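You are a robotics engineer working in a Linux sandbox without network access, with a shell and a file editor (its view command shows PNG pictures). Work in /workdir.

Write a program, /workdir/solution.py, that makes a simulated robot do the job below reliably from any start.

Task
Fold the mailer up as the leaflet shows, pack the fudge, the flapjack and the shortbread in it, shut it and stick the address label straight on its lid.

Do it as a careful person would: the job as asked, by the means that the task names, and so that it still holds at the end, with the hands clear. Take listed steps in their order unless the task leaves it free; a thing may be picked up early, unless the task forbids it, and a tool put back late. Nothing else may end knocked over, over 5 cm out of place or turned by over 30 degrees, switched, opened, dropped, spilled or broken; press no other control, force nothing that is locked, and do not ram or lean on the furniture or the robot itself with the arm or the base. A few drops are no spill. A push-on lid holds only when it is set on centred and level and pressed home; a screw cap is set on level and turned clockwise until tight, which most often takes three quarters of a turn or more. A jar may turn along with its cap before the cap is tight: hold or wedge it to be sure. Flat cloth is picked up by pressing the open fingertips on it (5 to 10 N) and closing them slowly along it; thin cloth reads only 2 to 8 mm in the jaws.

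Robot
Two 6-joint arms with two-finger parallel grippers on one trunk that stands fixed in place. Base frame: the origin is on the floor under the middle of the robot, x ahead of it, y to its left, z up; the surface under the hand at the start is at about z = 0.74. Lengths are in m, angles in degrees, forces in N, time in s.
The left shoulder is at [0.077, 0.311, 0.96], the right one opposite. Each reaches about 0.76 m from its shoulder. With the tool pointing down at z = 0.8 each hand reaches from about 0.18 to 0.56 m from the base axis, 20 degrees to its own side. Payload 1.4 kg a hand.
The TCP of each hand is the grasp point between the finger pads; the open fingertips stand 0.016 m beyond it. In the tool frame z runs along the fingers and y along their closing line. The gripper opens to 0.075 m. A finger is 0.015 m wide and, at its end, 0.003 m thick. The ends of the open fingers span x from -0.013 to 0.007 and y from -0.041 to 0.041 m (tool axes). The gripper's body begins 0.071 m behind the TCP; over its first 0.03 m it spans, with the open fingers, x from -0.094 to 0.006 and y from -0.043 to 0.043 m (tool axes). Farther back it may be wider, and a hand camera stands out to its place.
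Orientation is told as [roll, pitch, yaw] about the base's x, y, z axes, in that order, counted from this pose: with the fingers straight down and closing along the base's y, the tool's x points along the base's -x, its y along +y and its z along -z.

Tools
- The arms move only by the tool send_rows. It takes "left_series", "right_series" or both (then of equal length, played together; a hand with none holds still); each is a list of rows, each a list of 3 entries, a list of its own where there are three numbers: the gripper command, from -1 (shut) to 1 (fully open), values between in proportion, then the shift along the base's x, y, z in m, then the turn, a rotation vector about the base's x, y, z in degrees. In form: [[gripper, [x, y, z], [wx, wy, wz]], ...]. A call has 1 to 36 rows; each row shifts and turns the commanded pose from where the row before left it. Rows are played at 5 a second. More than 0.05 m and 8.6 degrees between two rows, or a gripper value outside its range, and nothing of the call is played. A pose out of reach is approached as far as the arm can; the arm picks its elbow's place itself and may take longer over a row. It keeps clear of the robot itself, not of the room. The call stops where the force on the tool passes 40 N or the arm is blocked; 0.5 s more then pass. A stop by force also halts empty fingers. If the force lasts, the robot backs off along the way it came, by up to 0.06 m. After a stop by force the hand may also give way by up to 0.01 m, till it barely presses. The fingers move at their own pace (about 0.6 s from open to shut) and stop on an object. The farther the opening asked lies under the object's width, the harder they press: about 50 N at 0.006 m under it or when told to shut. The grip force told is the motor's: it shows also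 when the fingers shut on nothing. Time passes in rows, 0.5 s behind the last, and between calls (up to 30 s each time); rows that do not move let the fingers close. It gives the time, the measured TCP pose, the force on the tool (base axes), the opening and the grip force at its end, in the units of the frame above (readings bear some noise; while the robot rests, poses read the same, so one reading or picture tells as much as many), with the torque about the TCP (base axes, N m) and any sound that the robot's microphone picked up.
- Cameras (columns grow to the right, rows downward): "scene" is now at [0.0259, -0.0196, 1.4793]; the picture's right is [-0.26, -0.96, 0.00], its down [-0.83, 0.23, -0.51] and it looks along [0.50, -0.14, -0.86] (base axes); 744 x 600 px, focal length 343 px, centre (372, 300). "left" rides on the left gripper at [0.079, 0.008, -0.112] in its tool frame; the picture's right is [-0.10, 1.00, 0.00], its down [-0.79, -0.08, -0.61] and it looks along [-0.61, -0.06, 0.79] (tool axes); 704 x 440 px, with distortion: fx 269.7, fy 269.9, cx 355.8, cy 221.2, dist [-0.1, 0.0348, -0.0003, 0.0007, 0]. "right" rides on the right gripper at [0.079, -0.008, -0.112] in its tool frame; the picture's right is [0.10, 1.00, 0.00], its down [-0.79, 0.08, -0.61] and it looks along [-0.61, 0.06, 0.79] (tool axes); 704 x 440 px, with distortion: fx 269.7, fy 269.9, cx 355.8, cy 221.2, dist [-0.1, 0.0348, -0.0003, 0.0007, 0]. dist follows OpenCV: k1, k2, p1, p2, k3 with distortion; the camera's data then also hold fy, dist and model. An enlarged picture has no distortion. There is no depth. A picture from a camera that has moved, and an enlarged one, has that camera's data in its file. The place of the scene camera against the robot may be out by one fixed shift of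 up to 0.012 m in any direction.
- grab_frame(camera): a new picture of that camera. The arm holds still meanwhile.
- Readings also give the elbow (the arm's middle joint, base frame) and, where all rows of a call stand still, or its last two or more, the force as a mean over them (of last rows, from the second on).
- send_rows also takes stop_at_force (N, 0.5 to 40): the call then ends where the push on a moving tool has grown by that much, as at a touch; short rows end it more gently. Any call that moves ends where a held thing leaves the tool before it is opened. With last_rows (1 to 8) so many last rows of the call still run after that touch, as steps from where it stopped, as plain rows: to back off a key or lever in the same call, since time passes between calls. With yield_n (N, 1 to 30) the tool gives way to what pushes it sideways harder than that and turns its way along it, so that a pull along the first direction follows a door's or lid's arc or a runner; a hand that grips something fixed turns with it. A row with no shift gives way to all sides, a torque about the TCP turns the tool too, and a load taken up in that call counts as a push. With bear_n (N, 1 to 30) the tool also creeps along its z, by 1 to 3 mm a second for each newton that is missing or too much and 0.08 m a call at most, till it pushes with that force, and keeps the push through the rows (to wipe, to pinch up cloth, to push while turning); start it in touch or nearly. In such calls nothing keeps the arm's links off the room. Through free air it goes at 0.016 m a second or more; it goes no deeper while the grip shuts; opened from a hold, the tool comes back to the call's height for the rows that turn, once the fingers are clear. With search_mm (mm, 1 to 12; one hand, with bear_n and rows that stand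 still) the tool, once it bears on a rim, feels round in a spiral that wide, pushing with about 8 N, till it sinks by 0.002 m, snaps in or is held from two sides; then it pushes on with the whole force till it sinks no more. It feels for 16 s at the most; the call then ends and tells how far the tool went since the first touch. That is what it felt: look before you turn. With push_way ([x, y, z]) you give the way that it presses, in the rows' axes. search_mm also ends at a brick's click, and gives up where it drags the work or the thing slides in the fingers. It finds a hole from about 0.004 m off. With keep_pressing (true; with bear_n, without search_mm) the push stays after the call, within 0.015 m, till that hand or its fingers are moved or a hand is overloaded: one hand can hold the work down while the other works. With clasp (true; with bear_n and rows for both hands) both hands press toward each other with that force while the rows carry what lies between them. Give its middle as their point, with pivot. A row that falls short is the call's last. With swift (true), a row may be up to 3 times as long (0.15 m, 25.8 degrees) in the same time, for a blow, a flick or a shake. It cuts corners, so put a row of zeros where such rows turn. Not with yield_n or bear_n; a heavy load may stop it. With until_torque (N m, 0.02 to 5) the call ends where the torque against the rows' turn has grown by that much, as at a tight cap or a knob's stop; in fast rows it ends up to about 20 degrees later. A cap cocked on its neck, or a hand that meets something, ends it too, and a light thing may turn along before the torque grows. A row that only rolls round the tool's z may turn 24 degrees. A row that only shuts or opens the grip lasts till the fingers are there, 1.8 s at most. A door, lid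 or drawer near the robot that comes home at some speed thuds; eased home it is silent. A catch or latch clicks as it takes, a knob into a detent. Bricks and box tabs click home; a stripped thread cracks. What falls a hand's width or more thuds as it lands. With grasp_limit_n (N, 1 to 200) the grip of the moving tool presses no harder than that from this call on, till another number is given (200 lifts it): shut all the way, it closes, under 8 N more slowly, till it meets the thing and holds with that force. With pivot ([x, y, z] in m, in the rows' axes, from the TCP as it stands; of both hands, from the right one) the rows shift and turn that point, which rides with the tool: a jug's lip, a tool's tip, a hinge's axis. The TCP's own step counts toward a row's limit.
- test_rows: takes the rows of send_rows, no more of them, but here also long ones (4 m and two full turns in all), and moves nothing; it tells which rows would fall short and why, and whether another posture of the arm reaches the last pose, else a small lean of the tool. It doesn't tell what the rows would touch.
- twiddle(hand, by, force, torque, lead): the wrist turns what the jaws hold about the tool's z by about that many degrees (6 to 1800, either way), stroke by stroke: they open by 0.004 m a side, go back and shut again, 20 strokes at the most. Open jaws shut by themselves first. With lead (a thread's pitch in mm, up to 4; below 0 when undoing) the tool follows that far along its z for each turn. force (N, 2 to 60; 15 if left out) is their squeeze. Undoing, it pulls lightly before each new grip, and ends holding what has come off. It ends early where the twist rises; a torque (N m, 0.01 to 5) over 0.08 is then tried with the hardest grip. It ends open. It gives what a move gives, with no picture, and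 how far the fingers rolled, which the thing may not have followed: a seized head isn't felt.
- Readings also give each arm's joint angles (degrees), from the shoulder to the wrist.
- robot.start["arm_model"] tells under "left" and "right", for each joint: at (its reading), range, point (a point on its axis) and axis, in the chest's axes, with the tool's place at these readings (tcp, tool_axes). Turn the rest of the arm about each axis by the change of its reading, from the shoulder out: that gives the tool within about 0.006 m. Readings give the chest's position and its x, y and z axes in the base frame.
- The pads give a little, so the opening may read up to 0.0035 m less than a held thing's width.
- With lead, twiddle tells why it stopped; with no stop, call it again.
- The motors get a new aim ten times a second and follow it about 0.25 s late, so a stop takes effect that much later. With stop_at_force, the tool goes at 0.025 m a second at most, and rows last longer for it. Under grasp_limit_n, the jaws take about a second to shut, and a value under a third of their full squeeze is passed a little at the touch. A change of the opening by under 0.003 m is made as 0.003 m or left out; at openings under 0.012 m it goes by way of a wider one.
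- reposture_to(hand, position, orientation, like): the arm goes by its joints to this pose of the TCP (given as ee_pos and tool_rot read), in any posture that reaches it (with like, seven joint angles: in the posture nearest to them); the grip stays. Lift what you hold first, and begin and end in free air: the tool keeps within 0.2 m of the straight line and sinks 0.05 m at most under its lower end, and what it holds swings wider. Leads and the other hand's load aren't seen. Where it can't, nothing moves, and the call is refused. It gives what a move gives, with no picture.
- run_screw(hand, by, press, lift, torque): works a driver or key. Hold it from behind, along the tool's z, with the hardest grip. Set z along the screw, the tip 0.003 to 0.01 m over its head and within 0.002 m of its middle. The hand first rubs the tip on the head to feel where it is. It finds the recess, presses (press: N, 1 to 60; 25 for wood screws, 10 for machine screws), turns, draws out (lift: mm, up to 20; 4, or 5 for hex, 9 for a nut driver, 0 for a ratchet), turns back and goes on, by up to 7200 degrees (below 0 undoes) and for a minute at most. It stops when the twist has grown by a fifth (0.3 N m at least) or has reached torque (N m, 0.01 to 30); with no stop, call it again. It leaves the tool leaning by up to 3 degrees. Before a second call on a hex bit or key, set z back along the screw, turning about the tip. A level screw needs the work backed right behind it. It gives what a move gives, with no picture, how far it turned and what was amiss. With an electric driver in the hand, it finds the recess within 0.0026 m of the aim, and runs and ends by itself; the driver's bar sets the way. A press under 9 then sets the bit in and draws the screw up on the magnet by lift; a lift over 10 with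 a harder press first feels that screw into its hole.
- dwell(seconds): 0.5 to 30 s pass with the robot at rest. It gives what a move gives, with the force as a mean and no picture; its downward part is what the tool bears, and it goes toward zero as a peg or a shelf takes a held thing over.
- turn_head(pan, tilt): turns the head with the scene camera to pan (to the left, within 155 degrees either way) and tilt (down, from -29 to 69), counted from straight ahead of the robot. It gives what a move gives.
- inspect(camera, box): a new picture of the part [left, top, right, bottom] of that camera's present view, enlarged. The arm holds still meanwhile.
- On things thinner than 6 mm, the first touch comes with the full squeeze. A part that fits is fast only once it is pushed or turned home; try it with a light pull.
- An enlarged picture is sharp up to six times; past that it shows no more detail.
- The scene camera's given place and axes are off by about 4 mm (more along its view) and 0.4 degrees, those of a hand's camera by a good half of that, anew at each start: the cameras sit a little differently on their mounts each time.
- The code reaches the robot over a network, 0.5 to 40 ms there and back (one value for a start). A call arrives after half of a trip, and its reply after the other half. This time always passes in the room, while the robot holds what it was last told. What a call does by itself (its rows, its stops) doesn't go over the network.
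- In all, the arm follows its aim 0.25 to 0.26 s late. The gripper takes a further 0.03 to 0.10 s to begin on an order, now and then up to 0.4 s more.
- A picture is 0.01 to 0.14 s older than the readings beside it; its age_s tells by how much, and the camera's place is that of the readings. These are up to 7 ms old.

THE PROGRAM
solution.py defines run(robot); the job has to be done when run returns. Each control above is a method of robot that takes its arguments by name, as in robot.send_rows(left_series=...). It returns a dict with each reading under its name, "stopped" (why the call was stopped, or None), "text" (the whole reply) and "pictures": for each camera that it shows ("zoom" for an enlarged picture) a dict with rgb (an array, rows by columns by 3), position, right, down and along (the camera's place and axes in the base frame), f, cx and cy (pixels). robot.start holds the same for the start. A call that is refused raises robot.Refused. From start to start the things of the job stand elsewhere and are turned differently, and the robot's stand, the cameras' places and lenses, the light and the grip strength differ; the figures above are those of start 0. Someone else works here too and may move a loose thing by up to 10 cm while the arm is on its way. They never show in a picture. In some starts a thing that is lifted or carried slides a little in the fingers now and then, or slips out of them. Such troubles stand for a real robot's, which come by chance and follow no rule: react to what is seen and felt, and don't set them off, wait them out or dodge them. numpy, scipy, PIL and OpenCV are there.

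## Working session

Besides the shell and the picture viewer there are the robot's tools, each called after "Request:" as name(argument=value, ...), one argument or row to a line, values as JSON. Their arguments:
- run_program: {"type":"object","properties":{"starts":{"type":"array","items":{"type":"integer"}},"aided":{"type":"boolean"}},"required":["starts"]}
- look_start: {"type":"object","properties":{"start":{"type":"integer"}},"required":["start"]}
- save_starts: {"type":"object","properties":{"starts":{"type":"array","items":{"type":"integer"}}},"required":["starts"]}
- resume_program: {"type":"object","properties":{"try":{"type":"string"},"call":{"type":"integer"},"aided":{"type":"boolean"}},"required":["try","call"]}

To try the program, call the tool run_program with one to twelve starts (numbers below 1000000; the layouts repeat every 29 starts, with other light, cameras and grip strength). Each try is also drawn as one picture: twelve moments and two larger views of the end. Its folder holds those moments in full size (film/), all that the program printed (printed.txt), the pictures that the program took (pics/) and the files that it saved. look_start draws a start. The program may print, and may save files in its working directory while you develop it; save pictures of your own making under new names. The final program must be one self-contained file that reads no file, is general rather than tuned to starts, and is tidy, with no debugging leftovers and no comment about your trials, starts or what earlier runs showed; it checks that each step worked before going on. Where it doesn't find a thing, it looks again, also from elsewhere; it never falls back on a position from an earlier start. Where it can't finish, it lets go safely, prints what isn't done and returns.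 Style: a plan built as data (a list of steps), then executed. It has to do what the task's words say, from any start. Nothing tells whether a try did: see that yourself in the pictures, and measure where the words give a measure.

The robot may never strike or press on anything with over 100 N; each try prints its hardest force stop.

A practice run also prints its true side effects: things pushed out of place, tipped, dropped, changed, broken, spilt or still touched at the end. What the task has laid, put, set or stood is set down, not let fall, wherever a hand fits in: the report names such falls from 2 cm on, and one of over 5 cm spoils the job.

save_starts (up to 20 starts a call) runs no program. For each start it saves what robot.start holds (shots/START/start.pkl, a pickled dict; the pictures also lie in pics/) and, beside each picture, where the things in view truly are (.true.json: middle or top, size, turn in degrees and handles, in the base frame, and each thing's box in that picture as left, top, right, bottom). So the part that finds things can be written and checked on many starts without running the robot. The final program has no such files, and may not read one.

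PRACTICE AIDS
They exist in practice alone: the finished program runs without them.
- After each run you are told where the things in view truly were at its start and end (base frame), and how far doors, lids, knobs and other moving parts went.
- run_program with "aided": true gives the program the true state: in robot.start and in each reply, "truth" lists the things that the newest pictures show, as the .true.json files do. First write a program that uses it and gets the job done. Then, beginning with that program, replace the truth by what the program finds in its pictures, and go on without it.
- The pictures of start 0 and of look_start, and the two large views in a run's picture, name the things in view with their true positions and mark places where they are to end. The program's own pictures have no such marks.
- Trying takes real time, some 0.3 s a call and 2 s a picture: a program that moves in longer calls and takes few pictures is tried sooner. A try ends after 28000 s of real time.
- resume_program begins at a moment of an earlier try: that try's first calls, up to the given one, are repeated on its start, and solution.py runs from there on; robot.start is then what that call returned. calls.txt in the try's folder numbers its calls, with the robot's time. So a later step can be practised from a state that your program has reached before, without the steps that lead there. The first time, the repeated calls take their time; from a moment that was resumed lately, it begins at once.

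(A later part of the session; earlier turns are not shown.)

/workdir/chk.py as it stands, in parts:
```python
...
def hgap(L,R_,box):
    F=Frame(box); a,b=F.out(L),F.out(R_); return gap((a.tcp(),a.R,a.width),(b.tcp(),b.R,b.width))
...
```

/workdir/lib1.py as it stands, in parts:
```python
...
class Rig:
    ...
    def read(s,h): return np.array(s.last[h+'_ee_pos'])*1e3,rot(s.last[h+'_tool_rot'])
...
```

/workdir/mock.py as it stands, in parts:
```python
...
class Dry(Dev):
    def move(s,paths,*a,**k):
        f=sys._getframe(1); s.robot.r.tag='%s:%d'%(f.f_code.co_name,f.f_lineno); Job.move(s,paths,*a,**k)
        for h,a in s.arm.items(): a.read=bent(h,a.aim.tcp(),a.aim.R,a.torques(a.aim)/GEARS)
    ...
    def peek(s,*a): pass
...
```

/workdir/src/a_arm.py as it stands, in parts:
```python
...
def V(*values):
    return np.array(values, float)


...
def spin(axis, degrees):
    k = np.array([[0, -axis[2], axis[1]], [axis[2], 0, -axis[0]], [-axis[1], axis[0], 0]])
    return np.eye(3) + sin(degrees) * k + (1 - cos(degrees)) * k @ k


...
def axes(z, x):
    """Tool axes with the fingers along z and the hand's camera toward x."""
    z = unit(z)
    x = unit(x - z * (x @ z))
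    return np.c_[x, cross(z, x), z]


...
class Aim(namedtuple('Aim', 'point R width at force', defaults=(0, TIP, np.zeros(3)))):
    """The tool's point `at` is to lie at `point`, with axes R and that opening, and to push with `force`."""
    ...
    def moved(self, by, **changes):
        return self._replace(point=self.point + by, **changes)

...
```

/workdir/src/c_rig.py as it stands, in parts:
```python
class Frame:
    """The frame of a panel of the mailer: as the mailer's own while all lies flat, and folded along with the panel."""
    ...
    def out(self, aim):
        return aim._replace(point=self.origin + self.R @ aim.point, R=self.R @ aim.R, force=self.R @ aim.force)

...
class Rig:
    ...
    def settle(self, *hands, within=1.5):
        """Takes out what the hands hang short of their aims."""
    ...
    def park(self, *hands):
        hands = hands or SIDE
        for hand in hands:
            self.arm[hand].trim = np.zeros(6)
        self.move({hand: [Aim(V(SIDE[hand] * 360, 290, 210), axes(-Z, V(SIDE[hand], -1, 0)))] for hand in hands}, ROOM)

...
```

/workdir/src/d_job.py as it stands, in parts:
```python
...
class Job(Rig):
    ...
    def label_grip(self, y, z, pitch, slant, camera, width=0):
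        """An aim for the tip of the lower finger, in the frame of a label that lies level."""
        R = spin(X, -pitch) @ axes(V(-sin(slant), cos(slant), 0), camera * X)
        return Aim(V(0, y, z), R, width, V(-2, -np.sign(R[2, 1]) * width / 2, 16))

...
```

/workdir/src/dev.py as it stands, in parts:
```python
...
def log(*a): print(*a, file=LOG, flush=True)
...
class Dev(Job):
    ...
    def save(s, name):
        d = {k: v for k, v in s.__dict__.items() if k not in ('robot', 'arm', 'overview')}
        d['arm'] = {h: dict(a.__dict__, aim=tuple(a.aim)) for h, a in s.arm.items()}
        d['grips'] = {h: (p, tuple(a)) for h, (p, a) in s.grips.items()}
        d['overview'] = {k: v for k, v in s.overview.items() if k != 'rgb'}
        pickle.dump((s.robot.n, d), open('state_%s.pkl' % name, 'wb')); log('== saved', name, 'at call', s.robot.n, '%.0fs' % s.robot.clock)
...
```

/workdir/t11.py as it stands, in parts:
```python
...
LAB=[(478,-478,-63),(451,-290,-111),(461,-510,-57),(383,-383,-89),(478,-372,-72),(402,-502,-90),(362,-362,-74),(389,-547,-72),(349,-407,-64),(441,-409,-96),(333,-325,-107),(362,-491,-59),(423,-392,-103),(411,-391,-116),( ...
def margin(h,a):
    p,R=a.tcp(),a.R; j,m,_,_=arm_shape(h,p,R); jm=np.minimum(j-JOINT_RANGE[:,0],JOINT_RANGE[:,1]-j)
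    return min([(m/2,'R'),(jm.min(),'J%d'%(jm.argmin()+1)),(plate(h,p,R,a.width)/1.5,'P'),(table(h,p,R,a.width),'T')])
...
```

Request:
resume_program(
  try="058_start11",
  call=335,
  aided=true,
)

```text
start 11: the program ran to its end; ended at 567 s after 24 calls; force stops 0; side effects: parcel label is still touched; picture: runs/059_start11/film.png
truly, at the start (base frame, m): mailer middle [0.342, -0.106, 0.741], turned -85.0 degrees; fudge middle [0.335, 0.254, 0.756], turned -86.0 degrees; mailer inside top [0.346, -0.106, 0.743], turned -85.0 degrees; flapjack middle [0.422, 0.264, 0.756], turned -83.0 degrees; shortbread middle [0.508, 0.275, 0.756], turned -80.0 degrees; address label middle [0.362, -0.491, 0.815], turned -59.0 degrees; orange t-shirt middle [0.321, 0.461, 0.751], its own corners (two of the hem, then the upper outer ends) [[0.44, 0.485, 0.753], [0.438, 0.42, 0.749], [0.352, 0.391, 0.749], [0.353, 0.534, 0.751]], the middle of its top edge [0.446, 0.464, 0.748], 27% lying open; mailer front wall middle [0.246, -0.114, 0.741], turned to 0.0 degrees (shut 90.0, open 0.0); mailer right front ear middle [0.257, -0.236, 0.741], turned to -0.0 degrees (shut 90.0, open 0.0); mailer right outer wall middle [0.352, -0.239, 0.741], turned to 0.0 degrees (shut 90.0, open 0.0); mailer right wall top middle [0.355, -0.277, 0.741], turned to 0.0 degrees (shut 90.0, open 0.0); mailer back wall middle [0.438, -0.099, 0.741], turned to -0.0 degrees (shut 90.0, open 0.0); mailer right back ear middle [0.446, -0.221, 0.741], turned to 0.0 degrees (shut 90.0, open 0.0); mailer right inner wall middle [0.358, -0.314, 0.741], turned to 0.0 degrees (shut 90.0, open 0.0); mailer left front ear middle [0.237, 0.008, 0.741], turned to -0.0 degrees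 (shut 90.0, open 0.0); mailer left outer wall middle [0.331, 0.026, 0.741], turned to 0.0 degrees (shut 90.0, open 0.0)
truly, at the end (base frame, m): mailer middle [0.47, -0.009, 0.741], turned -86.0 degrees; flapjack middle [0.482, -0.068, 0.751], turned 8.0 degrees; shortbread middle [0.475, -0.014, 0.751], turned 3.0 degrees; address label middle [0.451, -0.025, 0.895], turned -87.0 degrees; mailer lid middle [0.471, -0.009, 0.808], turned to 91.2 degrees (shut 90.0, open 0.0); mailer right wall top middle [0.476, -0.104, 0.81], turned to 92.2 degrees (shut 90.0, open 0.0); mailer front wall middle [0.409, -0.013, 0.776], turned to 89.3 degrees (shut 90.0, open 0.0); mailer tuck flap middle [0.412, -0.013, 0.775], turned to 88.5 degrees (shut 90.0, open 0.0); mailer right lid wing middle [0.477, -0.097, 0.782], turned to 89.1 degrees (shut 90.0, open 0.0); mailer left wall top middle [0.464, 0.086, 0.811], turned to 89.9 degrees (shut 90.0, open 0.0); mailer right front ear middle [0.442, -0.106, 0.775], turned to 89.5 degrees (shut 90.0, open 0.0); mailer right inner wall middle [0.476, -0.101, 0.776], turned to 87.2 degrees (shut 90.0, open 0.0); mailer right outer wall middle [0.477, -0.108, 0.776], turned to 89.6 degrees (shut 90.0, open 0.0); mailer left lid wing middle [0.466, 0.078, 0.782], turned to 89.1 degrees (shut 90.0, open 0.0); mailer back wall middle [0.531, -0.005, 0.776], turned to 91.1 degrees (shut 90.0, open 0.0); mailer left front ear middle [0.43, 0.083, 0.775], turned to 89.5 degrees (shut 90.0, open 0.0)
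truly, parts that move: mailer front wall turns from 90 (shut) to 0 (open) degrees: 0 at the start, 0 to 91.1 on the way, 89.3 at the end; mailer right front ear turns from 90 (shut) to 0 (open) degrees: -0 at the start, -0 to 89.5 on the way, 89.5 at the end; mailer right outer wall turns from 90 (shut) to 0 (open) degrees: 0 at the start, 0 to 89.6 on the way, 89.6 at the end; mailer right wall top turns from 90 (shut) to 0 (open) degrees: 0 at the start, 0 to 92.7 on the way, 92.2 at the end; mailer back wall turns from 90 (shut) to 0 (open) degrees: -0 at the start, -0 to 91.1 on the way, 91.1 at the end; mailer right back ear turns from 90 (shut) to 0 (open) degrees: 0 at the start, 0 to 0 on the way, 0 at the end; mailer right inner wall turns from 90 (shut) to 0 (open) degrees: 0 at the start, 0 to 87.2 on the way, 87.2 at the end; mailer left front ear turns from 90 (shut) to 0 (open) degrees: -0 at the start, -0 to 89.5 on the way, 89.5 at the end
```

```bash
cd /workdir && ./lg2 200 230; cat mont.py
```

```text
/workdir/runs/059_start11
336 545s stand_aside:948 r [-1.9 1.1 -1.3][0.3 -0. -0.2] F[3 3 4] w0.0/36 M(470 -9 0|-86 t0) LAB(362 -491 815|-59 t0)[0.814, 0.816] wingL=89 flap=88 lid=91
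338 zoom M(470 -9 0|-86 t0) LAB(362 -491 815|-59 t0)[0.814, 0.816] flap=88 lid=91
label Found(middle=array([353.1, -492.4, 815. ]), way=array([0.9, 0.5, 0. ]), misfit=np.float64(1.6755754741205247)) {'name': 'address label', 'centre': [0.362, -0.491, 0.815], 'size': [0.06, 0.09, 0.0], 'yaw': -59.0, 'tilt': 0, '
339 550s take_label:1144 r [-0.8 -0.5 -0.8][0.3 -0.9 0. ] F[0 1 1] w35.9/0 M(470 -9 0|-86 t0) LAB(362 -491 815|-59 t0)[0.814, 0.816] flap=88 lid=91
label Found(middle=array([354.1, -494.2, 815. ]), way=array([0.9, 0.5, 0. ]), misfit=np.float64(0.9599207458677252))
341 551s take_label:1148 r [-1.5 -0.4 0.9][0.2 0.2 -0.8] F[-10 -4 3] w35.9/0 LAB(362 -491 815|-59 t0)[0.814, 0.816] flap=88 lid=91
342 552s settle:600 r [0.1 0.2 -0.4][0.4 -0.3 0. ] F[-3 0 1] w35.9/0 LAB(362 -491 815|-59 t0)[0.814, 0.816] flap=88 lid=91
344 553s take_label:1151 r [-0.9 -2.2 -3.2][-0.2 -0.1 0.3] F[1 -1 -1] w35.9/0 LAB(362 -491 815|-59 t0)[0.814, 0.816] flap=88 lid=91
345 554s settle:600 r [1.5 -0.5 -1.6][-0.1 -0.5 0.3] F[-1 0 0] w35.9/0 LAB(362 -491 815|-59 t0)[0.814, 0.816] flap=88 lid=91
346 555s settle:600 r [0. 0.2 -0.7][0.1 0. -0.1] F[2 1 -1] w35.9/0 LAB(362 -491 815|-59 t0)[0.814, 0.816] flap=88 lid=91
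348 556s take_label:1154 r [-1.8 -0.7 -2.2][-0.1 0.2 -0.1] F[-1 -1 -2] w35.9/0 LAB(363 -490 821|-59 t0)[0.815, 0.827] flap=88 lid=91
350 558s take_label:1156 r [-2. 6.1 5.9][0.3 -0.4 0.1] F[-4 1 1] w0.3/51 LAB(366 -488 826|-58 t1)[0.815, 0.837] flap=88 lid=91
352 560s take_label:1158 r [-0.6 2.2 -3.6][0.3 -0.2 0.1] F[0 0 -1] w0.3/51 LAB(367 -487 832|-58 t23)[0.815, 0.849] flap=88 lid=91
354 562s take_label:1160 r [-1.5 0.6 -1.8][-0.2 0.3 -0.3] F[1 0 -1] w0.3/51 LAB(365 -487 865|-58 t50)[0.83, 0.899] flap=88 lid=91 
356 563s take_label:1162 r [-2.7 0.2 -1.9][-0.2 0.2 -0.3] F[3 1 -2] w0.3/52 LAB(364 -486 904|-58 t49)[0.87, 0.938] flap=88 lid=91 
357 567s take_label:1163 r [-5.8 0.5 3.3][0. 0.1 0.2] F[2 -2 2] w0.3/51 LAB(451 -25 895|-87 t51)[0.86, 0.929] lid=91 flap=88 
359 zoom M(470 -9 0|-86 t0) LAB(451 -25 895|-87 t51)[0.86, 0.929] lid=91 flap=88 wingR=89 wingL=89 
== saved label at call 359 567s
393_scene 394_zoom 396_right 399_right 403_right 405_right 407_right 409_right 411_right 414_right 415_zoom import sys
from PIL import Image, ImageDraw
def mont(files,out,cols=3,w=600):
    ims=[Image.open(f).convert('RGB') for f in files]
    h=max(int(i.height*w/i.width) for i in ims)
    rows=(len(ims)+cols-1)//cols
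    W=Image.new('RGB',(cols*w,rows*h))
    for k,i in enumerate(ims):
        i=i.resize((w,int(i.height*w/i.width)),Image.LANCZOS); ImageDraw.Draw(i).text((3,3),files[k].split('/')[-1][:-4],fill=(255,255,0))
        W.paste(i,((k%cols)*w,(k//cols)*h))
    W.save(out)
if __name__=='__main__':
    import os
    if os.path.exists('pics/m.png'): os.remove('pics/m.png')
    mont(sys.argv[3:],'pics/m.png',int(sys.argv[1]),int(sys.argv[2]))
```

```bash
cd /workdir && P=runs/059_start11/pics; python3 mont.py 3 480 $P/394_zoom.png $P/399_right.png $P/403_right.png $P/405_right.png $P/407_right.png $P/409_right.png $P/411_right.png $P/414_right.png $P/415_zoom.png
```

```text
(no output)
```

View /workdir/pics/m.png

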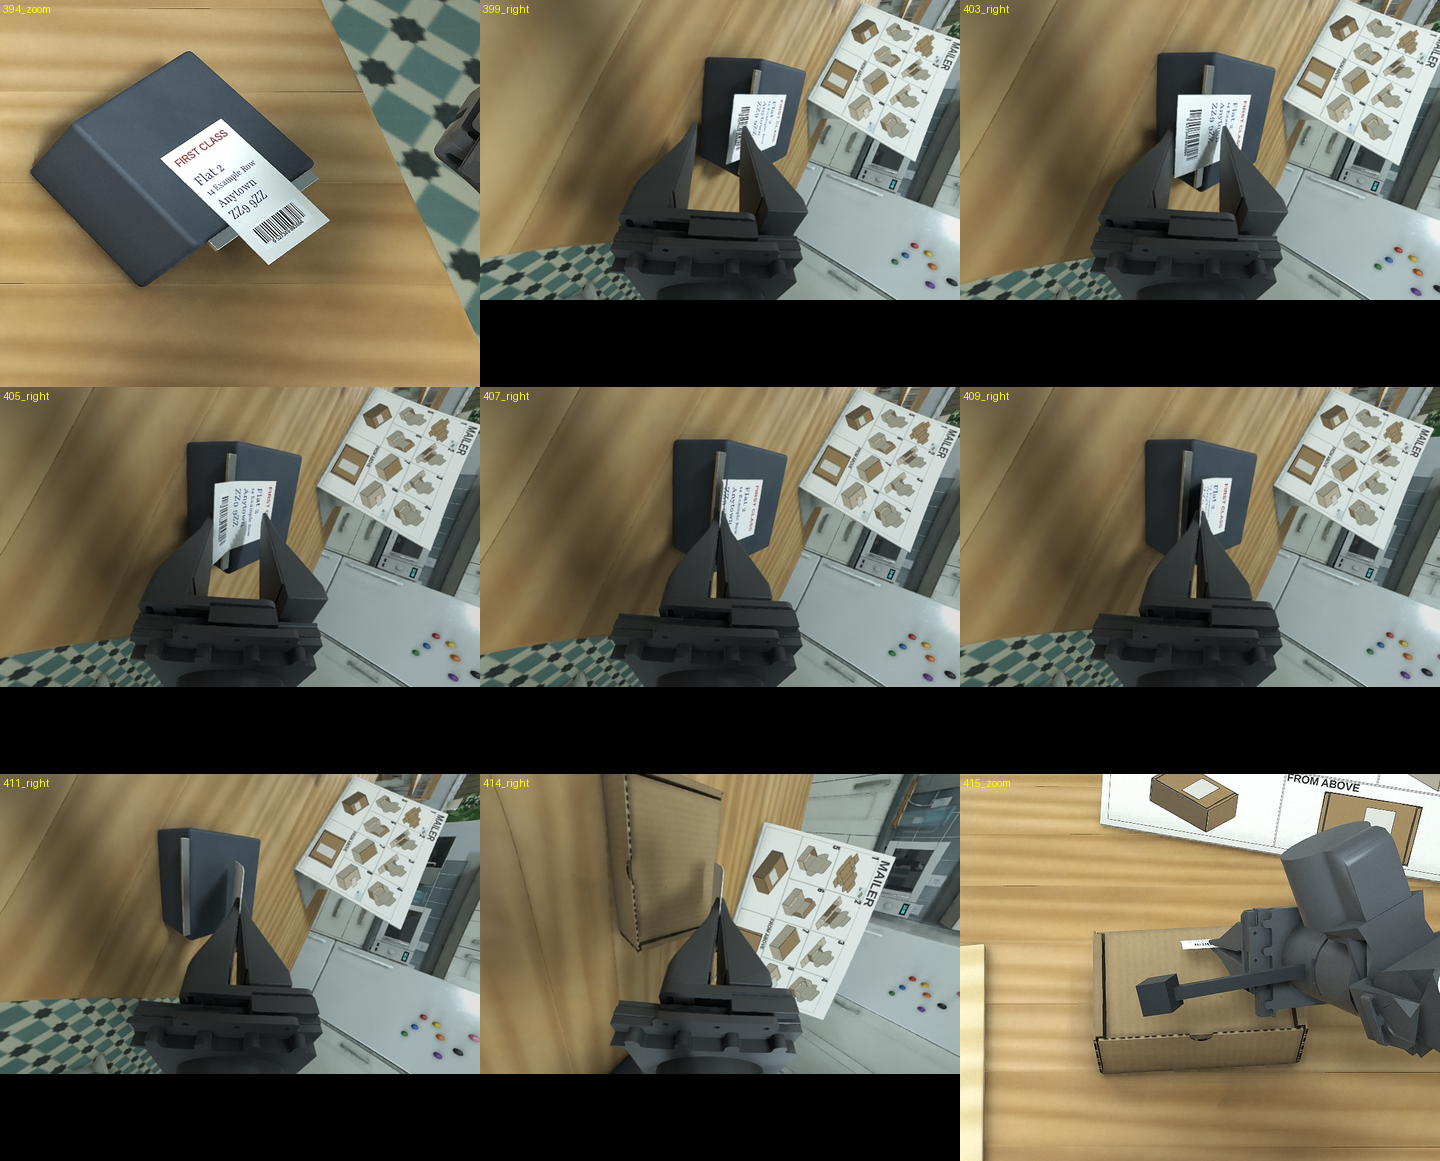

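```bash
cd /workdir && cat st.py chk.py dry.py mock.py t11.py
```

```text
import os; os.chdir('/workdir')
for f in('src/a_arm.py','src/b_vis.py','src/c_rig.py','src/d_job.py','geo.py','chk.py'): exec(open(f).read())
np.set_printoptions(precision=1,suppress=True,linewidth=200)
# static checks: exec after solution parts + geo.py
def hand_points(w):
    P=[];L=[]
    for s in(-1,1):
        for d in(0,5,10,20,30,40,55,72,87):
            xm=np.interp(d,[0,20,40,55,72,87],[-10,-24,-40,-58,-94,-94]); t=min(3+d*.287,25)
            for x in np.linspace(xm,5,max(2,int((5-xm)/9)+1)):
                for y in(0,t): P.append((x,s*(w/2+y),16-d)); L.append('f%+d d%d'%(s,d))
    hw=max(43,w/2+32)
    for z in(-71,-86,-101):
        for x in np.linspace(-94,6,9):
            for y in np.linspace(-1,1,9)*(hw if z>-90 else 43): P.append((x,y,z)); L.append('body')
    return np.array(P,float),L
OUT={n:np.float32(PANELS[n][3]) for n in NAMES}
def panel_gap(pts,rad,box,skip=()):
    Rs,ts=place_panels(box); res={}
    for n,R,t in zip(NAMES,Rs,ts):
        if n in skip: continue
        q=(pts-t)@R; near=np.flatnonzero(abs(q[:,2])-rad<25)
        if not len(near): continue
        d=np.array([np.hypot(max(0,-cv2.pointPolygonTest(OUT[n],(float(a),float(b)),True)),max(0,abs(c)-1.5)) for a,b,c in q[near]])-rad[near]
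        res[n]=(d.min(),near[d.argmin()])
    return res
def check(h,aim,box,frame=None,skip=(),lim=8,tips=12):
    a=(frame or Frame(box)).out(aim); p,R=a.tcp(),a.R
    P,L=hand_points(a.width); keep=P[:,2]<=16-tips; L=[l for l,k in zip(L,keep) if k]; P=p+P[keep]@R.T
    S=spheres(h,p,R,a.width); k=(LK>0)|(SP[:,3]<-100)
    pts=np.r_[P,S[k]]; rad=np.r_[np.zeros(len(P)),SP[k,4]]; L+=['cam' if l==0 and x>30 else 'link%d'%l for l,x in zip(LK[k],SP[k,1])]
    o=['%s:%s %.0f'%(n,L[i],d) for n,(d,i) in panel_gap(pts,rad,box,skip).items() if d<lim]
    z=pts[:,2]-rad-740
    if z.min()<lim: o.append('table:%s %.0f'%(L[z.argmin()],z.min()))
    j,m,_,_=arm_shape(h,p,R); jm=np.minimum(j-JOINT_RANGE[:,0],JOINT_RANGE[:,1]-j)
    if m<15: o.append('REACH %.0f'%m)
    o+=['J%d %.0f'%(q+1,jm[q]) for q in range(6) if jm[q]<8]
    pl=plate(h,p,R,a.width)
    if pl<10: o.append('PLATE %.0f'%pl)
    return ', '.join(o) or 'ok'
def hgap(L,R_,box):
    F=Frame(box); a,b=F.out(L),F.out(R_); return gap((a.tcp(),a.R,a.width),(b.tcp(),b.R,b.width))
def B(x=368,y=-60,yaw=-90,**k): return dict(FLAT,x=x,y=y,yaw=yaw,**k)
def worst(h,aim,box,skip=(),fskip=(),frame=None,tips=12):
    """smallest margin of anything, and what it is"""
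    a=(frame or Frame(box)).out(aim); p,R=a.tcp(),a.R
    P,L=hand_points(a.width); keep=P[:,2]<=16-tips; L=[l for l,k in zip(L,keep) if k]; P=p+P[keep]@R.T
    S=spheres(h,p,R,a.width); k=(LK>0)|(SP[:,3]<-100)
    pts=np.r_[P,S[k]]; rad=np.r_[np.zeros(len(P)),SP[k,4]]; L+=['cam' if l==0 and x>30 else 'link%d'%l for l,x in zip(LK[k],SP[k,1])]
    L=np.array(L); fin=np.array([l[0]=='f' and 'd87' not in l for l in L])
    o=[(d,n+':'+L[~fin][i]) for n,(d,i) in panel_gap(pts[~fin],rad[~fin],box,skip).items()]
    o+=[(d,n+':'+L[fin][i]) for n,(d,i) in panel_gap(pts[fin],rad[fin],box,tuple(skip)+tuple(fskip)).items()]
    z=pts[:,2]-rad-740; o.append((z.min(),'table:'+L[z.argmin()]))
    j,m,_,_=arm_shape(h,p,R); jm=np.minimum(j-JOINT_RANGE[:,0],JOINT_RANGE[:,1]-j)
    o+=[(m/2,'reach'),(jm.min()*1.5,'J%d'%(jm.argmin()+1)),(plate(h,p,R,a.width),'plate')]
    return min(o)
Dry.locate=lambda s,name:(V(335+87*list(TINTS).index(name),260,756),V(0,1,0))
Dry.hand_view=lambda s,*a:None
find_sweet=lambda v,name,c,*a:(c,V(0,1,0),0)
"""mock.py [y0 ...]: dry run of solution.py without vision; prints limits that are near"""
import sys,pickle,json,os
os.makedirs('/tmp/mock',exist_ok=True); os.chdir('/tmp/mock')
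exec(compile(open('/workdir/solution.py').read(),'solution.py','exec')); exec(open('/workdir/geo.py').read())
class Mock:
    class Refused(Exception): pass
    def __init__(s):
        s.start=pickle.load(open('/workdir/shots/0/start.pkl','rb')); s.st=dict(s.start); s.st['clock']=0; s.w={'left':75,'right':75}; s.seen={}
        s.P={h:Arm(h,s.st).read for h in SIDE}
    def send_rows(s,left_series=None,right_series=None,**k):
        W={h:x for h,x in(('left',left_series),('right',right_series)) if x}; w=s.seen.setdefault(s.tag,{})
        def low(k,v,lim):
            if v<lim: w[k]=min(w.get(k,1e9),round(v))
        n=len(next(iter(W.values()))); s.st['clock']+=.5+.2*n
        for i in range(n):
            for h,rows in W.items():
                g,d,r=rows[i]; p,R=s.P[h]; p=p+np.array(d)*1e3; R=Rw(r)@R; s.P[h]=p,R; s.w[h]=wd=(g+1)*37.5
                j,m,_,_=arm_shape(h,p,R); low(h[0]+' reach',m,12); low(h[0]+' plate',plate(h,p,R,wd),8); low(h[0]+' table',table(h,p,R,wd),-25)
                for q in range(6): low(h[0]+' j%d'%(q+1),min(j[q]-JOINT_RANGE[q,0],JOINT_RANGE[q,1]-j[q]),3)
            low('gap',gap((*s.P['left'],s.w['left']),(*s.P['right'],s.w['right'])),18)
        for h in W: s.st[h+'_gripper_width']=max(s.w[h],2)/1e3
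        s.st['text']=''; return dict(s.st)
    def dwell(s,**k): return dict(s.st)
    turn_head=dwell
class Dry(Dev):
    def move(s,paths,*a,**k):
        f=sys._getframe(1); s.robot.r.tag='%s:%d'%(f.f_code.co_name,f.f_lineno); Job.move(s,paths,*a,**k)
        for h,a in s.arm.items(): a.read=bent(h,a.aim.tcp(),a.aim.R,a.torques(a.aim)/GEARS)
    def look(s,guesses=({},),**k): s.box.update(guesses[len(guesses)//2]); return 1
    def peek(s,*a): pass
    def save(s,*a): pass
    def survey(s): s.park(); s.box=dict(FLAT,x=WORK_X+10,y=Y0,yaw=-88)
    def find_blank(s): s.box.update(x=WORK_X,yaw=-90)
if os.path.exists('/workdir/dry.py'): exec(open('/workdir/dry.py').read())
for Y0 in [float(a) for a in sys.argv[1:]]+[None]*bool(STATE):
    m=Mock(); g=Dry(Spy(m))
    if STATE:
        g.load(STATE)
        if Y0 is not None:
            old=g.frame; g.box.update(x=WORK_X,y=Y0,yaw=-90)
            for h,a in g.arm.items():
                if norm(old.into(a.aim).point)<200: a.aim=g.frame.out(old.into(a.aim)); a.told=a.read=a.order(a.aim)
        for h,a in g.arm.items(): m.P[h]=a.told
    else: g.survey()
    main(g); print('y0',Y0,'%.0fs'%m.st['clock'])
    for k,w in m.seen.items():
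        if w: print('  ',k,w)
exec(open('st.py').read())
LAB=[(478,-478,-63),(451,-290,-111),(461,-510,-57),(383,-383,-89),(478,-372,-72),(402,-502,-90),(362,-362,-74),(389,-547,-72),(349,-407,-64),(441,-409,-96),(333,-325,-107),(362,-491,-59),(423,-392,-103),(411,-391,-116),(400,-490,-102),(329,-490,-80),(327,-280,-55),(390,-333,-91),(333,-431,-97),(432,-418,-95)]
def margin(h,a):
    p,R=a.tcp(),a.R; j,m,_,_=arm_shape(h,p,R); jm=np.minimum(j-JOINT_RANGE[:,0],JOINT_RANGE[:,1]-j)
    return min([(m/2,'R'),(jm.min(),'J%d'%(jm.argmin()+1)),(plate(h,p,R,a.width)/1.5,'P'),(table(h,p,R,a.width),'T')])
def pinch(psi,th,cam,z=75):
    zz=V(-sin(psi)*cos(th),cos(psi)*cos(th),-sin(th)); return Aim(V(0,-28,z),axes(zz,cam*V(cos(psi),sin(psi),0)),20)
if __name__=='__main__':
  for th in(15,25,35,45):
    for psi in(-45,-20,0,20,45):
      for cam in(1,-1):
        ms=[]
        for x,y,w in LAB:
            F=Frame(B(x,y,w)); a=pinch(psi,th,cam); ms.append(min(margin('right',F.out(b)) for b in(a,a.moved(-35*a.R[:,2]))))
        at=[margin('right',Frame(B(x,y,-90)).out(pinch(psi,th,cam,80).moved(20*X))) for x,y in((465,-10),(465,-80),(420,-40))]
        print(th,psi,cam,'ok',sum(m[0]>3 for m in ms),' '.join('%d%s'%(k,m[1]) for k,m in enumerate(ms) if m[0]<=3)[:70],'| box',' '.join('%.0f%s'%m for m in at))
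```

```bash
cd /workdir && cat > t13.py <<'E'
exec(open('t11.py').read().split("if __name__")[0])
lg=lambda *a: Job.label_grip(None,*a)
for cam in(-1,1):
  for sl in(-20,0,10,20,30,40):
    o=[]
    for th in(20,30,45):
        o.append('%d: '%th+' '.join('%4s'%('%.0f%s'%margin('right',Frame(B(x,y,-90)).out(lg(-28,78,th,sl,cam,0).moved(20*X)))) for x,y in((465,-10),(465,-80),(500,-40),(420,-40))))
    pk=[]
    for th in(35,45,58):
        ms=[]
        for x,y,w in LAB:
            F=Frame(B(x,y,w)); ms.append(min(margin('right',F.out(b)) for b in(lg(-68,58,th,sl,cam,36),lg(-30,75,th,sl,cam,36),lg(-12,145,th,sl,cam,0))))
        pk.append('%d: '%th+','.join('%d%s'%(k,m[1]) for k,m in enumerate(ms) if m[0]<=2)[:44])
    print(cam,sl,' | '.join(o)); print('      miss',' | '.join(pk))
E
python3 t13.py
```

```text
-1 -20 20: -19J6 -6J6 -6J6 -28J6 | 30: -24J6 -12J6 -13J6 -31J6 | 45: -25J6 -15J6 -16J6 -29J6
      miss 35: 1J6,3J3,6J3,8P,10J6,11P,12J3,13J6,15P,16P,17 | 45: 1J6,3J3,6J3,10J6,13J6,15P,16P,17J3,18J3 | 58: 1J6,10J6
-1 0 20:  6J6  9J4 11J6  4J6 | 30: -0J6  7J6  6J6 -3J6 | 45: -6J6  3J6  1J6 -7J6
      miss 35: 10J2,13J3,15P,17J3,18P | 45: 10J3,18P | 58: 10J3
-1 10 20: 12J6  0J4 12J4  1J4 | 30:  6J6 12J6 11J6  5J6 | 45:  0J6  9J6  6J6 -0J6
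      miss 35: 10J3,13J3,15P,18P | 45: 10J3 | 58: 10J3
-1 20 20:  5J4 -4J4  7J4 -9J4 | 30: 10J6 16J6 14J6 10J6 | 45:  5J6 13J6 10J6  5J6
      miss 35: 2J4,10J3,15P,18P | 45: 2J4,10J3 | 58: 2J4
-1 30 20:  1J4 -5J4  5J4 -13J4 | 30: 13J6 15J4 17J6  8J4 | 45:  8J6 16J6 13J6  9J6
      miss 35: 0J4,2J4,7J4,10P,11J4,18P | 45: 0J4,2J4,7J4,10P,11J4 | 58: 0J4,2J4,7J4,11J4
-1 40 20: -0J4 -3J4  6J4 -13J4 | 30: 15J6 15J4 18J6  5J4 | 45: 10J6 19J6 15J6 12J6
      miss 35: 0J4,2J4,7J4,8J4,10P,11J4,15J4,18P | 45: 0J4,2R,7J4,8J4,10P,11J4,15J4,18P | 58: 0J4,2R,7J4,8J4,11J4,15J4
1 -20 20: 18J5 22J5 22J5 17J5 | 30: 27J5 29J5 29J5 26J5 | 45: 39J5 41J5 41J5 39J5
      miss 35: 0J6,2J6,3J3,6J4,7J6,8J6,11J6,15J6,16J3,17J3, | 45: 0J6,2J6,3J3,6J3,7J6,8J6,11J6,15J6,16J3,18J3 | 58: 0J6,2J6,6J3,7J6,8J6,11J6,15J6,16J3
1 0 20: 35J5 27J4 36J4  13P | 30: 42J5 39J3 47J5  38P | 45: 53J5 49J3 57J5 51J3
      miss 35: 0J6,2J6,3J3,4J6,5J6,6J6,7J6,8J6,10J3,11J6,12 | 45: 0J6,2J6,3J3,4J6,5J6,6J6,7J6,8J6,10J3,11J6,15 | 58: 0J6,2J6,4J6,5J6,6J6,7J6,8J6,11J6,15J6,16J6
1 10 20: 28J4 15J4 25J4   8P | 30: 45J3 32J3 45J3 33J3 | 45: 54J3 41J3 55J3 41J3
      miss 35: 0J6,2J6,3J3,4J6,5J6,6J6,7J6,8J6,10J3,11J6,12 | 45: 0J6,2J6,4J6,5J6,6J6,7J6,8J6,10J3,11J6,15J6,1 | 58: 0J6,2J6,4J6,5J6,6J6,7J6,8J6,11J6,15J6,16J6,1
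1 20 20: 17J4  5J4 15J4   5P | 30: 37J4 26J3 36J4 25J3 | 45: 46J3 34J3 48J3 33J3
      miss 35: 0J6,2J6,3J6,4J6,5J6,6J6,7J6,8J6,10J3,11J6,12 | 45: 0J6,2J6,3J6,4J6,5J6,6J6,7J6,8J6,10J3,11J6,14 | 58: 0J6,2J6,3J6,4J6,5J6,6J6,7J6,8J6,10J3,11J6,14
1 30 20:  8J4 -3J4  8J4 -4J4 | 30: 27J4 19J4 28J4 18J4 | 45: 40J3 30J3 43J3 27J3
      miss 35: 0J6,2J6,3J6,4J6,5J6,6J6,7J6,8J6,9J6,10J3,11J | 45: 0J6,2J6,3J6,4J6,5J6,6J6,7J6,8J6,9J6,10J3,11J | 58: 0J6,2J6,3J6,4J6,5J6,6J6,7J6,8J6,9J6,10J3,11J
1 40 20:  1J4 -8J4  3J4 -13J4 | 30: 19J4 13J4 22J4  9J4 | 45: 36J3 28J3 40J3 23J3
      miss 35: 0J6,2J4,3J6,4J6,5J6,6J6,7J6,8J6,9J6,10J3,11J | 45: 0J6,2J4,3J6,4J6,5J6,6J6,7J6,8J6,9J6,10J3,11J | 58: 0J6,2J6,3J6,4J6,5J6,6J6,7J6,8J6,9J6,11J6,12J
```

```bash
cd /workdir && cat >> src/d_job.py <<'E'

    def stick_label(self):
        top, free = 70, 72

        def hold(rise, width=0, back=0):
            return self.label_grip(45 - np.sqrt(free ** 2 - min(rise, 45) ** 2) - back, top + rise, 30, 15, -1, width).moved(20 * X)

        def rub(x, y, force=0):
            return Aim(V(20 + x, y, top), spin(X, -8) @ spin(Y, -20) @ axes(-Z, -X), 0, force=-force * Z)

        self.move({'right': [hold(65)]}, rest=1)
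        self.settle('right')
        self.peek()
        self.peek('right')
        for rise in (42, 30, 18, 6):
            self.move({'right': [hold(rise)]}, step=6, rest=1)
            self.peek('right')
        self.move({'left': [rub(-120, 25).moved(110 * Z), rub(0, 25).moved(40 * Z), rub(0, 25).moved(12 * Z)]})
        self.move({'left': [rub(0, 25), rub(0, 25, 5)]}, step=6, rest=2)
        self.peek('right')
        self.move({'right': [hold(6, 20)]}, rest=2)
        self.peek('right')
        self.move({'right': [hold(6, 20, 14)]}, step=6, rest=1)
        self.peek('right')
        self.move({'right': [hold(6, 20, 45)]}, step=6, rest=1)
        self.peek('right')
        self.move({'right': [hold(6, 20, 45).moved(V(60, -10, 70))]})
        self.park('right')
        self.peek()
        log(self.robot.T['address label'])
        self.move({'left': [rub(x, y, 5) for x, y in ((0, 40), (0, -40), (-20, -40), (-20, 40), (20, 40), (20, -40))]}, step=10, rest=1)
        self.move({'left': [rub(20, -40), rub(20, -40).moved(60 * Z)]}, step=15)
        self.park()
        self.peek()
        log(self.robot.T['address label'])
E
cat > e.py <<'E'
GRIP=12
def main(g):
    g.stick_label()
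E
./mk 059 label && python3 mock.py
```

```text
resume 059_start11 359Traceback (most recent call last):
  File "/workdir/mock.py", line 45, in <module>
    main(g); print('y0',Y0,'%.0fs'%m.st['clock'])
    ~~~~^^^
  File "solution.py", line 1286, in main
  File "solution.py", line 1195, in stick_label
KeyError: 'address label'
```

```bash
cd /workdir && sed -i "s/log(self.robot.T\['address label'\])/log(self.robot.T.get('address label'))/" src/d_job.py && ./mk 059 label && python3 mock.py
```

```text
resume 059_start11 359
y0 None 37s
   stick_label:1183 {'l reach': -24, 'l j4': 0}
   stick_label:1184 {'l reach': -16}
   stick_label:1186 {'gap': 14}
   stick_label:1196 {'l reach': -38}
   stick_label:1197 {'l reach': 7}
```

Request:
resume_program(
  try="059_start11",
  call=359,
  aided=true,
)

```text
start 11: the program ran to its end; ended at 579 s after 14 calls; force stops 0; side effects: parcel label is still touched; picture: runs/060_start11/film.png
truly, at the start (base frame, m): mailer middle [0.342, -0.106, 0.741], turned -85.0 degrees; fudge middle [0.335, 0.254, 0.756], turned -86.0 degrees; mailer inside top [0.346, -0.106, 0.743], turned -85.0 degrees; flapjack middle [0.422, 0.264, 0.756], turned -83.0 degrees; shortbread middle [0.508, 0.275, 0.756], turned -80.0 degrees; address label middle [0.362, -0.491, 0.815], turned -59.0 degrees; orange t-shirt middle [0.321, 0.461, 0.751], its own corners (two of the hem, then the upper outer ends) [[0.44, 0.485, 0.753], [0.438, 0.42, 0.749], [0.352, 0.391, 0.749], [0.353, 0.534, 0.751]], the middle of its top edge [0.446, 0.464, 0.748], 27% lying open; mailer front wall middle [0.246, -0.114, 0.741], turned to 0.0 degrees (shut 90.0, open 0.0); mailer right front ear middle [0.257, -0.236, 0.741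], turned to -0.0 degrees (shut 90.0, open 0.0); mailer right outer wall middle [0.352, -0.239, 0.741], turned to 0.0 degrees (shut 90.0, open 0.0); mailer right wall top middle [0.355, -0.277, 0.741], turned to 0.0 degrees (shut 90.0, open 0.0); mailer back wall middle [0.438, -0.099, 0.741], turned to -0.0 degrees (shut 90.0, open 0.0); mailer right back ear middle [0.446, -0.221, 0.741], turned to 0.0 degrees (shut 90.0, open 0.0); mailer right inner wall middle [0.358, -0.314, 0.741], turned to 0.0 degrees (shut 90.0, open 0.0); mailer left front ear middle [0.237, 0.008, 0.741], turned to -0.0 degrees (shut 90.0, open 0.0); mailer left outer wall middle [0.331, 0.026, 0.741], turned to 0.0 degrees (shut 90.0, open 0.0)
truly, at the end (base frame, m): mailer middle [0.47, -0.01, 0.741], turned -86.0 degrees; address label middle [0.467, -0.031, 0.817], turned -87.0 degrees; mailer lid middle [0.471, -0.01, 0.808], turned to 91.1 degrees (shut 90.0, open 0.0); mailer tuck flap middle [0.412, -0.013, 0.775], turned to 88.5 degrees (shut 90.0, open 0.0); mailer front wall middle [0.408, -0.014, 0.776], turned to 89.3 degrees (shut 90.0, open 0.0); mailer right wall top middle [0.476, -0.105, 0.81], turned to 92.2 degrees (shut 90.0, open 0.0); mailer right inner wall middle [0.476, -0.101, 0.776], turned to 87.2 degrees (shut 90.0, open 0.0); mailer right outer wall middle [0.477, -0.108, 0.776], turned to 89.6 degrees (shut 90.0, open 0.0); mailer left wall top middle [0.464, 0.085, 0.811], turned to 89.9 degrees (shut 90.0, open 0.0); mailer back wall middle [0.531, -0.006, 0.776], turned to 91.0 degrees (shut 90.0, open 0.0); mailer left lid wing middle [0.466, 0.078, 0.782], turned to 89.1 degrees (shut 90.0, open 0.0); mailer left front ear middle [0.43, 0.083,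 0.775], turned to 89.5 degrees (shut 90.0, open 0.0); mailer left inner wall middle [0.464, 0.082, 0.777], turned to 89.6 degrees (shut 90.0, open 0.0); mailer left outer wall middle [0.464, 0.089, 0.776], turned to 89.6 degrees (shut 90.0, open 0.0); home bakes board middle [0.422, 0.264, 0.744], turned -83.0 degrees; mailer leaflet middle [0.785, -0.121, 0.873], turned -103.0 degrees
truly, parts that move: mailer front wall turns from 90 (shut) to 0 (open) degrees: 0 at the start, 0 to 89.3 on the way, 89.3 at the end; mailer right front ear turns from 90 (shut) to 0 (open) degrees: -0 at the start, -0 to 89.5 on the way, 89.5 at the end; mailer right outer wall turns from 90 (shut) to 0 (open) degrees: 0 at the start, 0 to 89.6 on the way, 89.6 at the end; mailer right wall top turns from 90 (shut) to 0 (open) degrees: 0 at the start, 0 to 92.2 on the way, 92.2 at the end; mailer back wall turns from 90 (shut) to 0 (open) degrees: -0 at the start, -0 to 91.1 on the way, 91 at the end; mailer right back ear turns from 90 (shut) to 0 (open) degrees: 0 at the start, 0 to 0 on the way, 0 at the end; mailer right inner wall turns from 90 (shut) to 0 (open) degrees: 0 at the start, 0 to 87.2 on the way, 87.2 at the end; mailer left front ear turns from 90 (shut) to 0 (open) degrees: -0 at the start, -0 to 89.5 on the way, 89.5 at the end
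Trouble('the arm was stopped: out of reach')
```

```bash
cd /workdir && ./lg2 200 420 | grep -v settle | sed -E 's/(flap|lid|wing[LR])=[0-9]+ ?//g'
```

```text
/workdir/runs/060_start11
360 568s stick_label:1176 r [-7. 3.5 4.9][0.2 0.5 0.1] F[-1 0 2] w0.3/51 M(470 -9 0|-86 t0) LAB(478 -23 864|-87 t37)[0.838, 0.89] 
363 zoom M(470 -9 0|-86 t0) LAB(474 -28 857|-87 t38)[0.83, 0.884] 
364 peek M(470 -9 0|-86 t0) LAB(474 -28 857|-87 t38)[0.83, 0.884] 
365 572s stick_label:1181 r [1.2 -1.1 -1.1][-0.1 -0.3 0. ] F[1 -2 4] w0.3/51 M(470 -9 0|-86 t0) LAB(473 -31 836|-87 t34)[0.811, 0.861] 
366 peek M(470 -9 0|-86 t0) LAB(473 -31 836|-87 t34)[0.811, 0.861] 
367 573s stick_label:1181 r [1. -0.9 -0. ][-0.1 -0.4 0.3] F[0 -1 2] w0.3/51 M(470 -9 0|-86 t0) LAB(469 -31 831|-86 t25)[0.811, 0.85] 
368 peek M(470 -9 0|-86 t0) LAB(469 -31 831|-86 t25)[0.811, 0.85] 
369 574s stick_label:1181 r [1.1 -0.3 -0.9][-0. -0.4 0.3] F[1 -1 1] w0.3/51 M(470 -9 0|-86 t0) LAB(468 -31 824|-86 t15)[0.811, 0.837] 
370 peek M(470 -9 0|-86 t0) LAB(468 -31 824|-86 t15)[0.811, 0.837] 
371 576s stick_label:1181 r [0.8 0.2 -0.5][0.1 -0.3 0.2] F[1 1 1] w0.3/51 M(470 -10 0|-86 t0) LAB(467 -31 817|-87 t3)[0.809, 0.826] 
372 peek M(470 -10 0|-86 t0) LAB(467 -31 817|-87 t3)[0.809, 0.826] 
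373 579s stick_label:1183 l [0. 0. 0.][0. 0. 0.] F[-2 -3 1] w0.0/37 left hand out of reach, approached as far as the arm can: row 13 (row 13: joint 4 at its end (1 is at the shoulder); short by 0.02 m and 2.0 degrees) M(470 -10 0|-86 t0) LAB(467 -31 817|-87 t3)[0.809, 0.826] 
EXC [('run', 1280), ('main', 1286), ('stick_label', 1183), ('move', 1246), ('move', 575)] Trouble('the arm was stopped: out of reach')
417_zoom 421_zoom 422_right 424_right 426_right 428_right 430_right 
```

```bash
cd /workdir && P=runs/060_start11/pics; python3 - <<'E'
from PIL import Image
import glob
P='/workdir/runs/060_start11/pics/'
for n in('422','424','426','428','430'):
    Image.open(P+n+'_right.png').crop((200,60,480,300)).rotate(90,expand=True).save('/workdir/pics/c%s.png'%n)
E
python3 mont.py 3 380 $P/421_zoom.png pics/c422.png pics/c424.png pics/c426.png pics/c428.png pics/c430.png
cat > t14.py <<'E'
exec(open('t11.py').read().split("if __name__")[0])
lg=lambda *a: Job.label_grip(None,*a)
for fw in(10,20,30,40):
  for ln in(20,35,50):
    for cn,cam in(('out',-X),('fwd',Y),('back',-Y)):
      R=spin(X,fw)@spin(Y,-ln)@axes(-Z,cam)
      ms=[min(margin('left',Frame(B(x,y,-90)).out(Aim(V(a,b,c),R))) for a,b,c in((42,45,70),(42,25,110),(0,-45,70))) for x,y in((470,-10),(470,-80),(440,-40))]
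      g=hgap(Aim(V(20,20,70),R),lg(-27,76,30,15,-1,20).moved(20*X),B(470,-40))
      if min(ms)[0]>-3: print(fw,ln,cn,' '.join('%.0f%s'%m for m in ms),'gap %.0f'%g)
E
python3 t14.py
```

```text
10 35 out 27R 7R 31R gap 20
10 35 back 16R -1R 22R gap 30
10 50 out 43R 26R 49R gap 23
10 50 back 27R 13R 35R gap 33
20 20 out 25R 2R 26R gap 12
20 20 back 19R -2R 22R gap 16
20 35 out 44R 23R 47R gap 15
20 35 back 32R 15R 38R gap 26
20 50 out 53J3 39R 50J3 gap 18
20 50 back 41R 26R 48R gap 30
30 20 out 42R 17R 41R gap -6
30 20 back 36R 15R 39R gap 11
30 35 out 53J3 37R 52J3 gap 4
30 35 back 48R 30R 53R gap 19
30 50 out 45J3 52R 44J3 gap 15
30 50 back 54J5 38R 51J3 gap 27
40 20 out 56J3 31R 55R gap -20
40 20 back 53R 30R 46P gap 6
40 35 out 45J3 50R 46J3 gap -10
40 35 back 50J3 44R 48J3 gap 14
40 50 out 39J3 47J4 38J3 gap 11
40 50 back 48J3 49R 45J3 gap 24
```

View /workdir/pics/m.png

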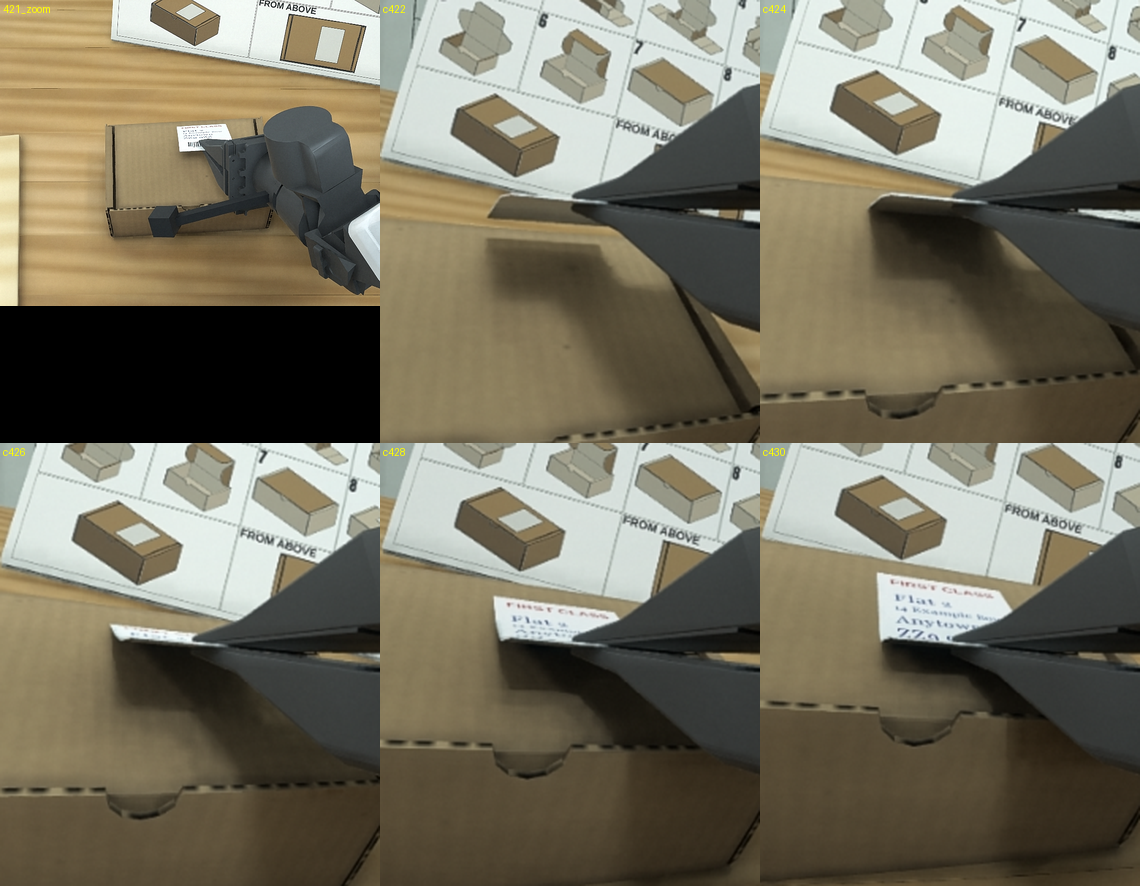

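```bash
cd /workdir && python3 - <<'E'
s=open('src/d_job.py').read()
s=s.replace("spin(X, -8) @ spin(Y, -20) @ axes(-Z, -X), 0, force","spin(X, 17) @ spin(Y, -35) @ axes(-Z, -Y), 0, force").replace("top, free = 70, 72","top, free = 70, 68")
s=s.replace("""        for rise in (42, 30, 18, 6):
            self.move({'right': [hold(rise)]}, step=6, rest=1)
            self.peek('right')
""","""        self.move({'right': [hold(rise) for rise in (42, 30, 18, 6)]}, step=6, rest=1)
""")
open('src/d_job.py','w').write(s)
E
./mk 059 label && python3 mock.py
```

```text
resume 059_start11 359
y0 None 34s
   stick_label:1182 {'gap': 11}
   stick_label:1184 {'gap': 5}
   stick_label:1186 {'gap': 7}
   stick_label:1188 {'gap': 15}
```

```bash
cd /workdir && python3 - <<'E'
s=open('src/d_job.py').read()
s=s.replace("spin(X, 17) @ spin(Y, -35) @ axes(-Z, -Y), 0, force","spin(X, 12) @ spin(Y, -45) @ axes(-Z, -Y), 0, force").replace("rub(0, 25","rub(-12, 30").replace("rub(-120, 25)","rub(-120, 30)")
open('src/d_job.py','w').write(s)
E
./mk 059 label && python3 mock.py
```

```text
resume 059_start11 359
y0 None 34s
```

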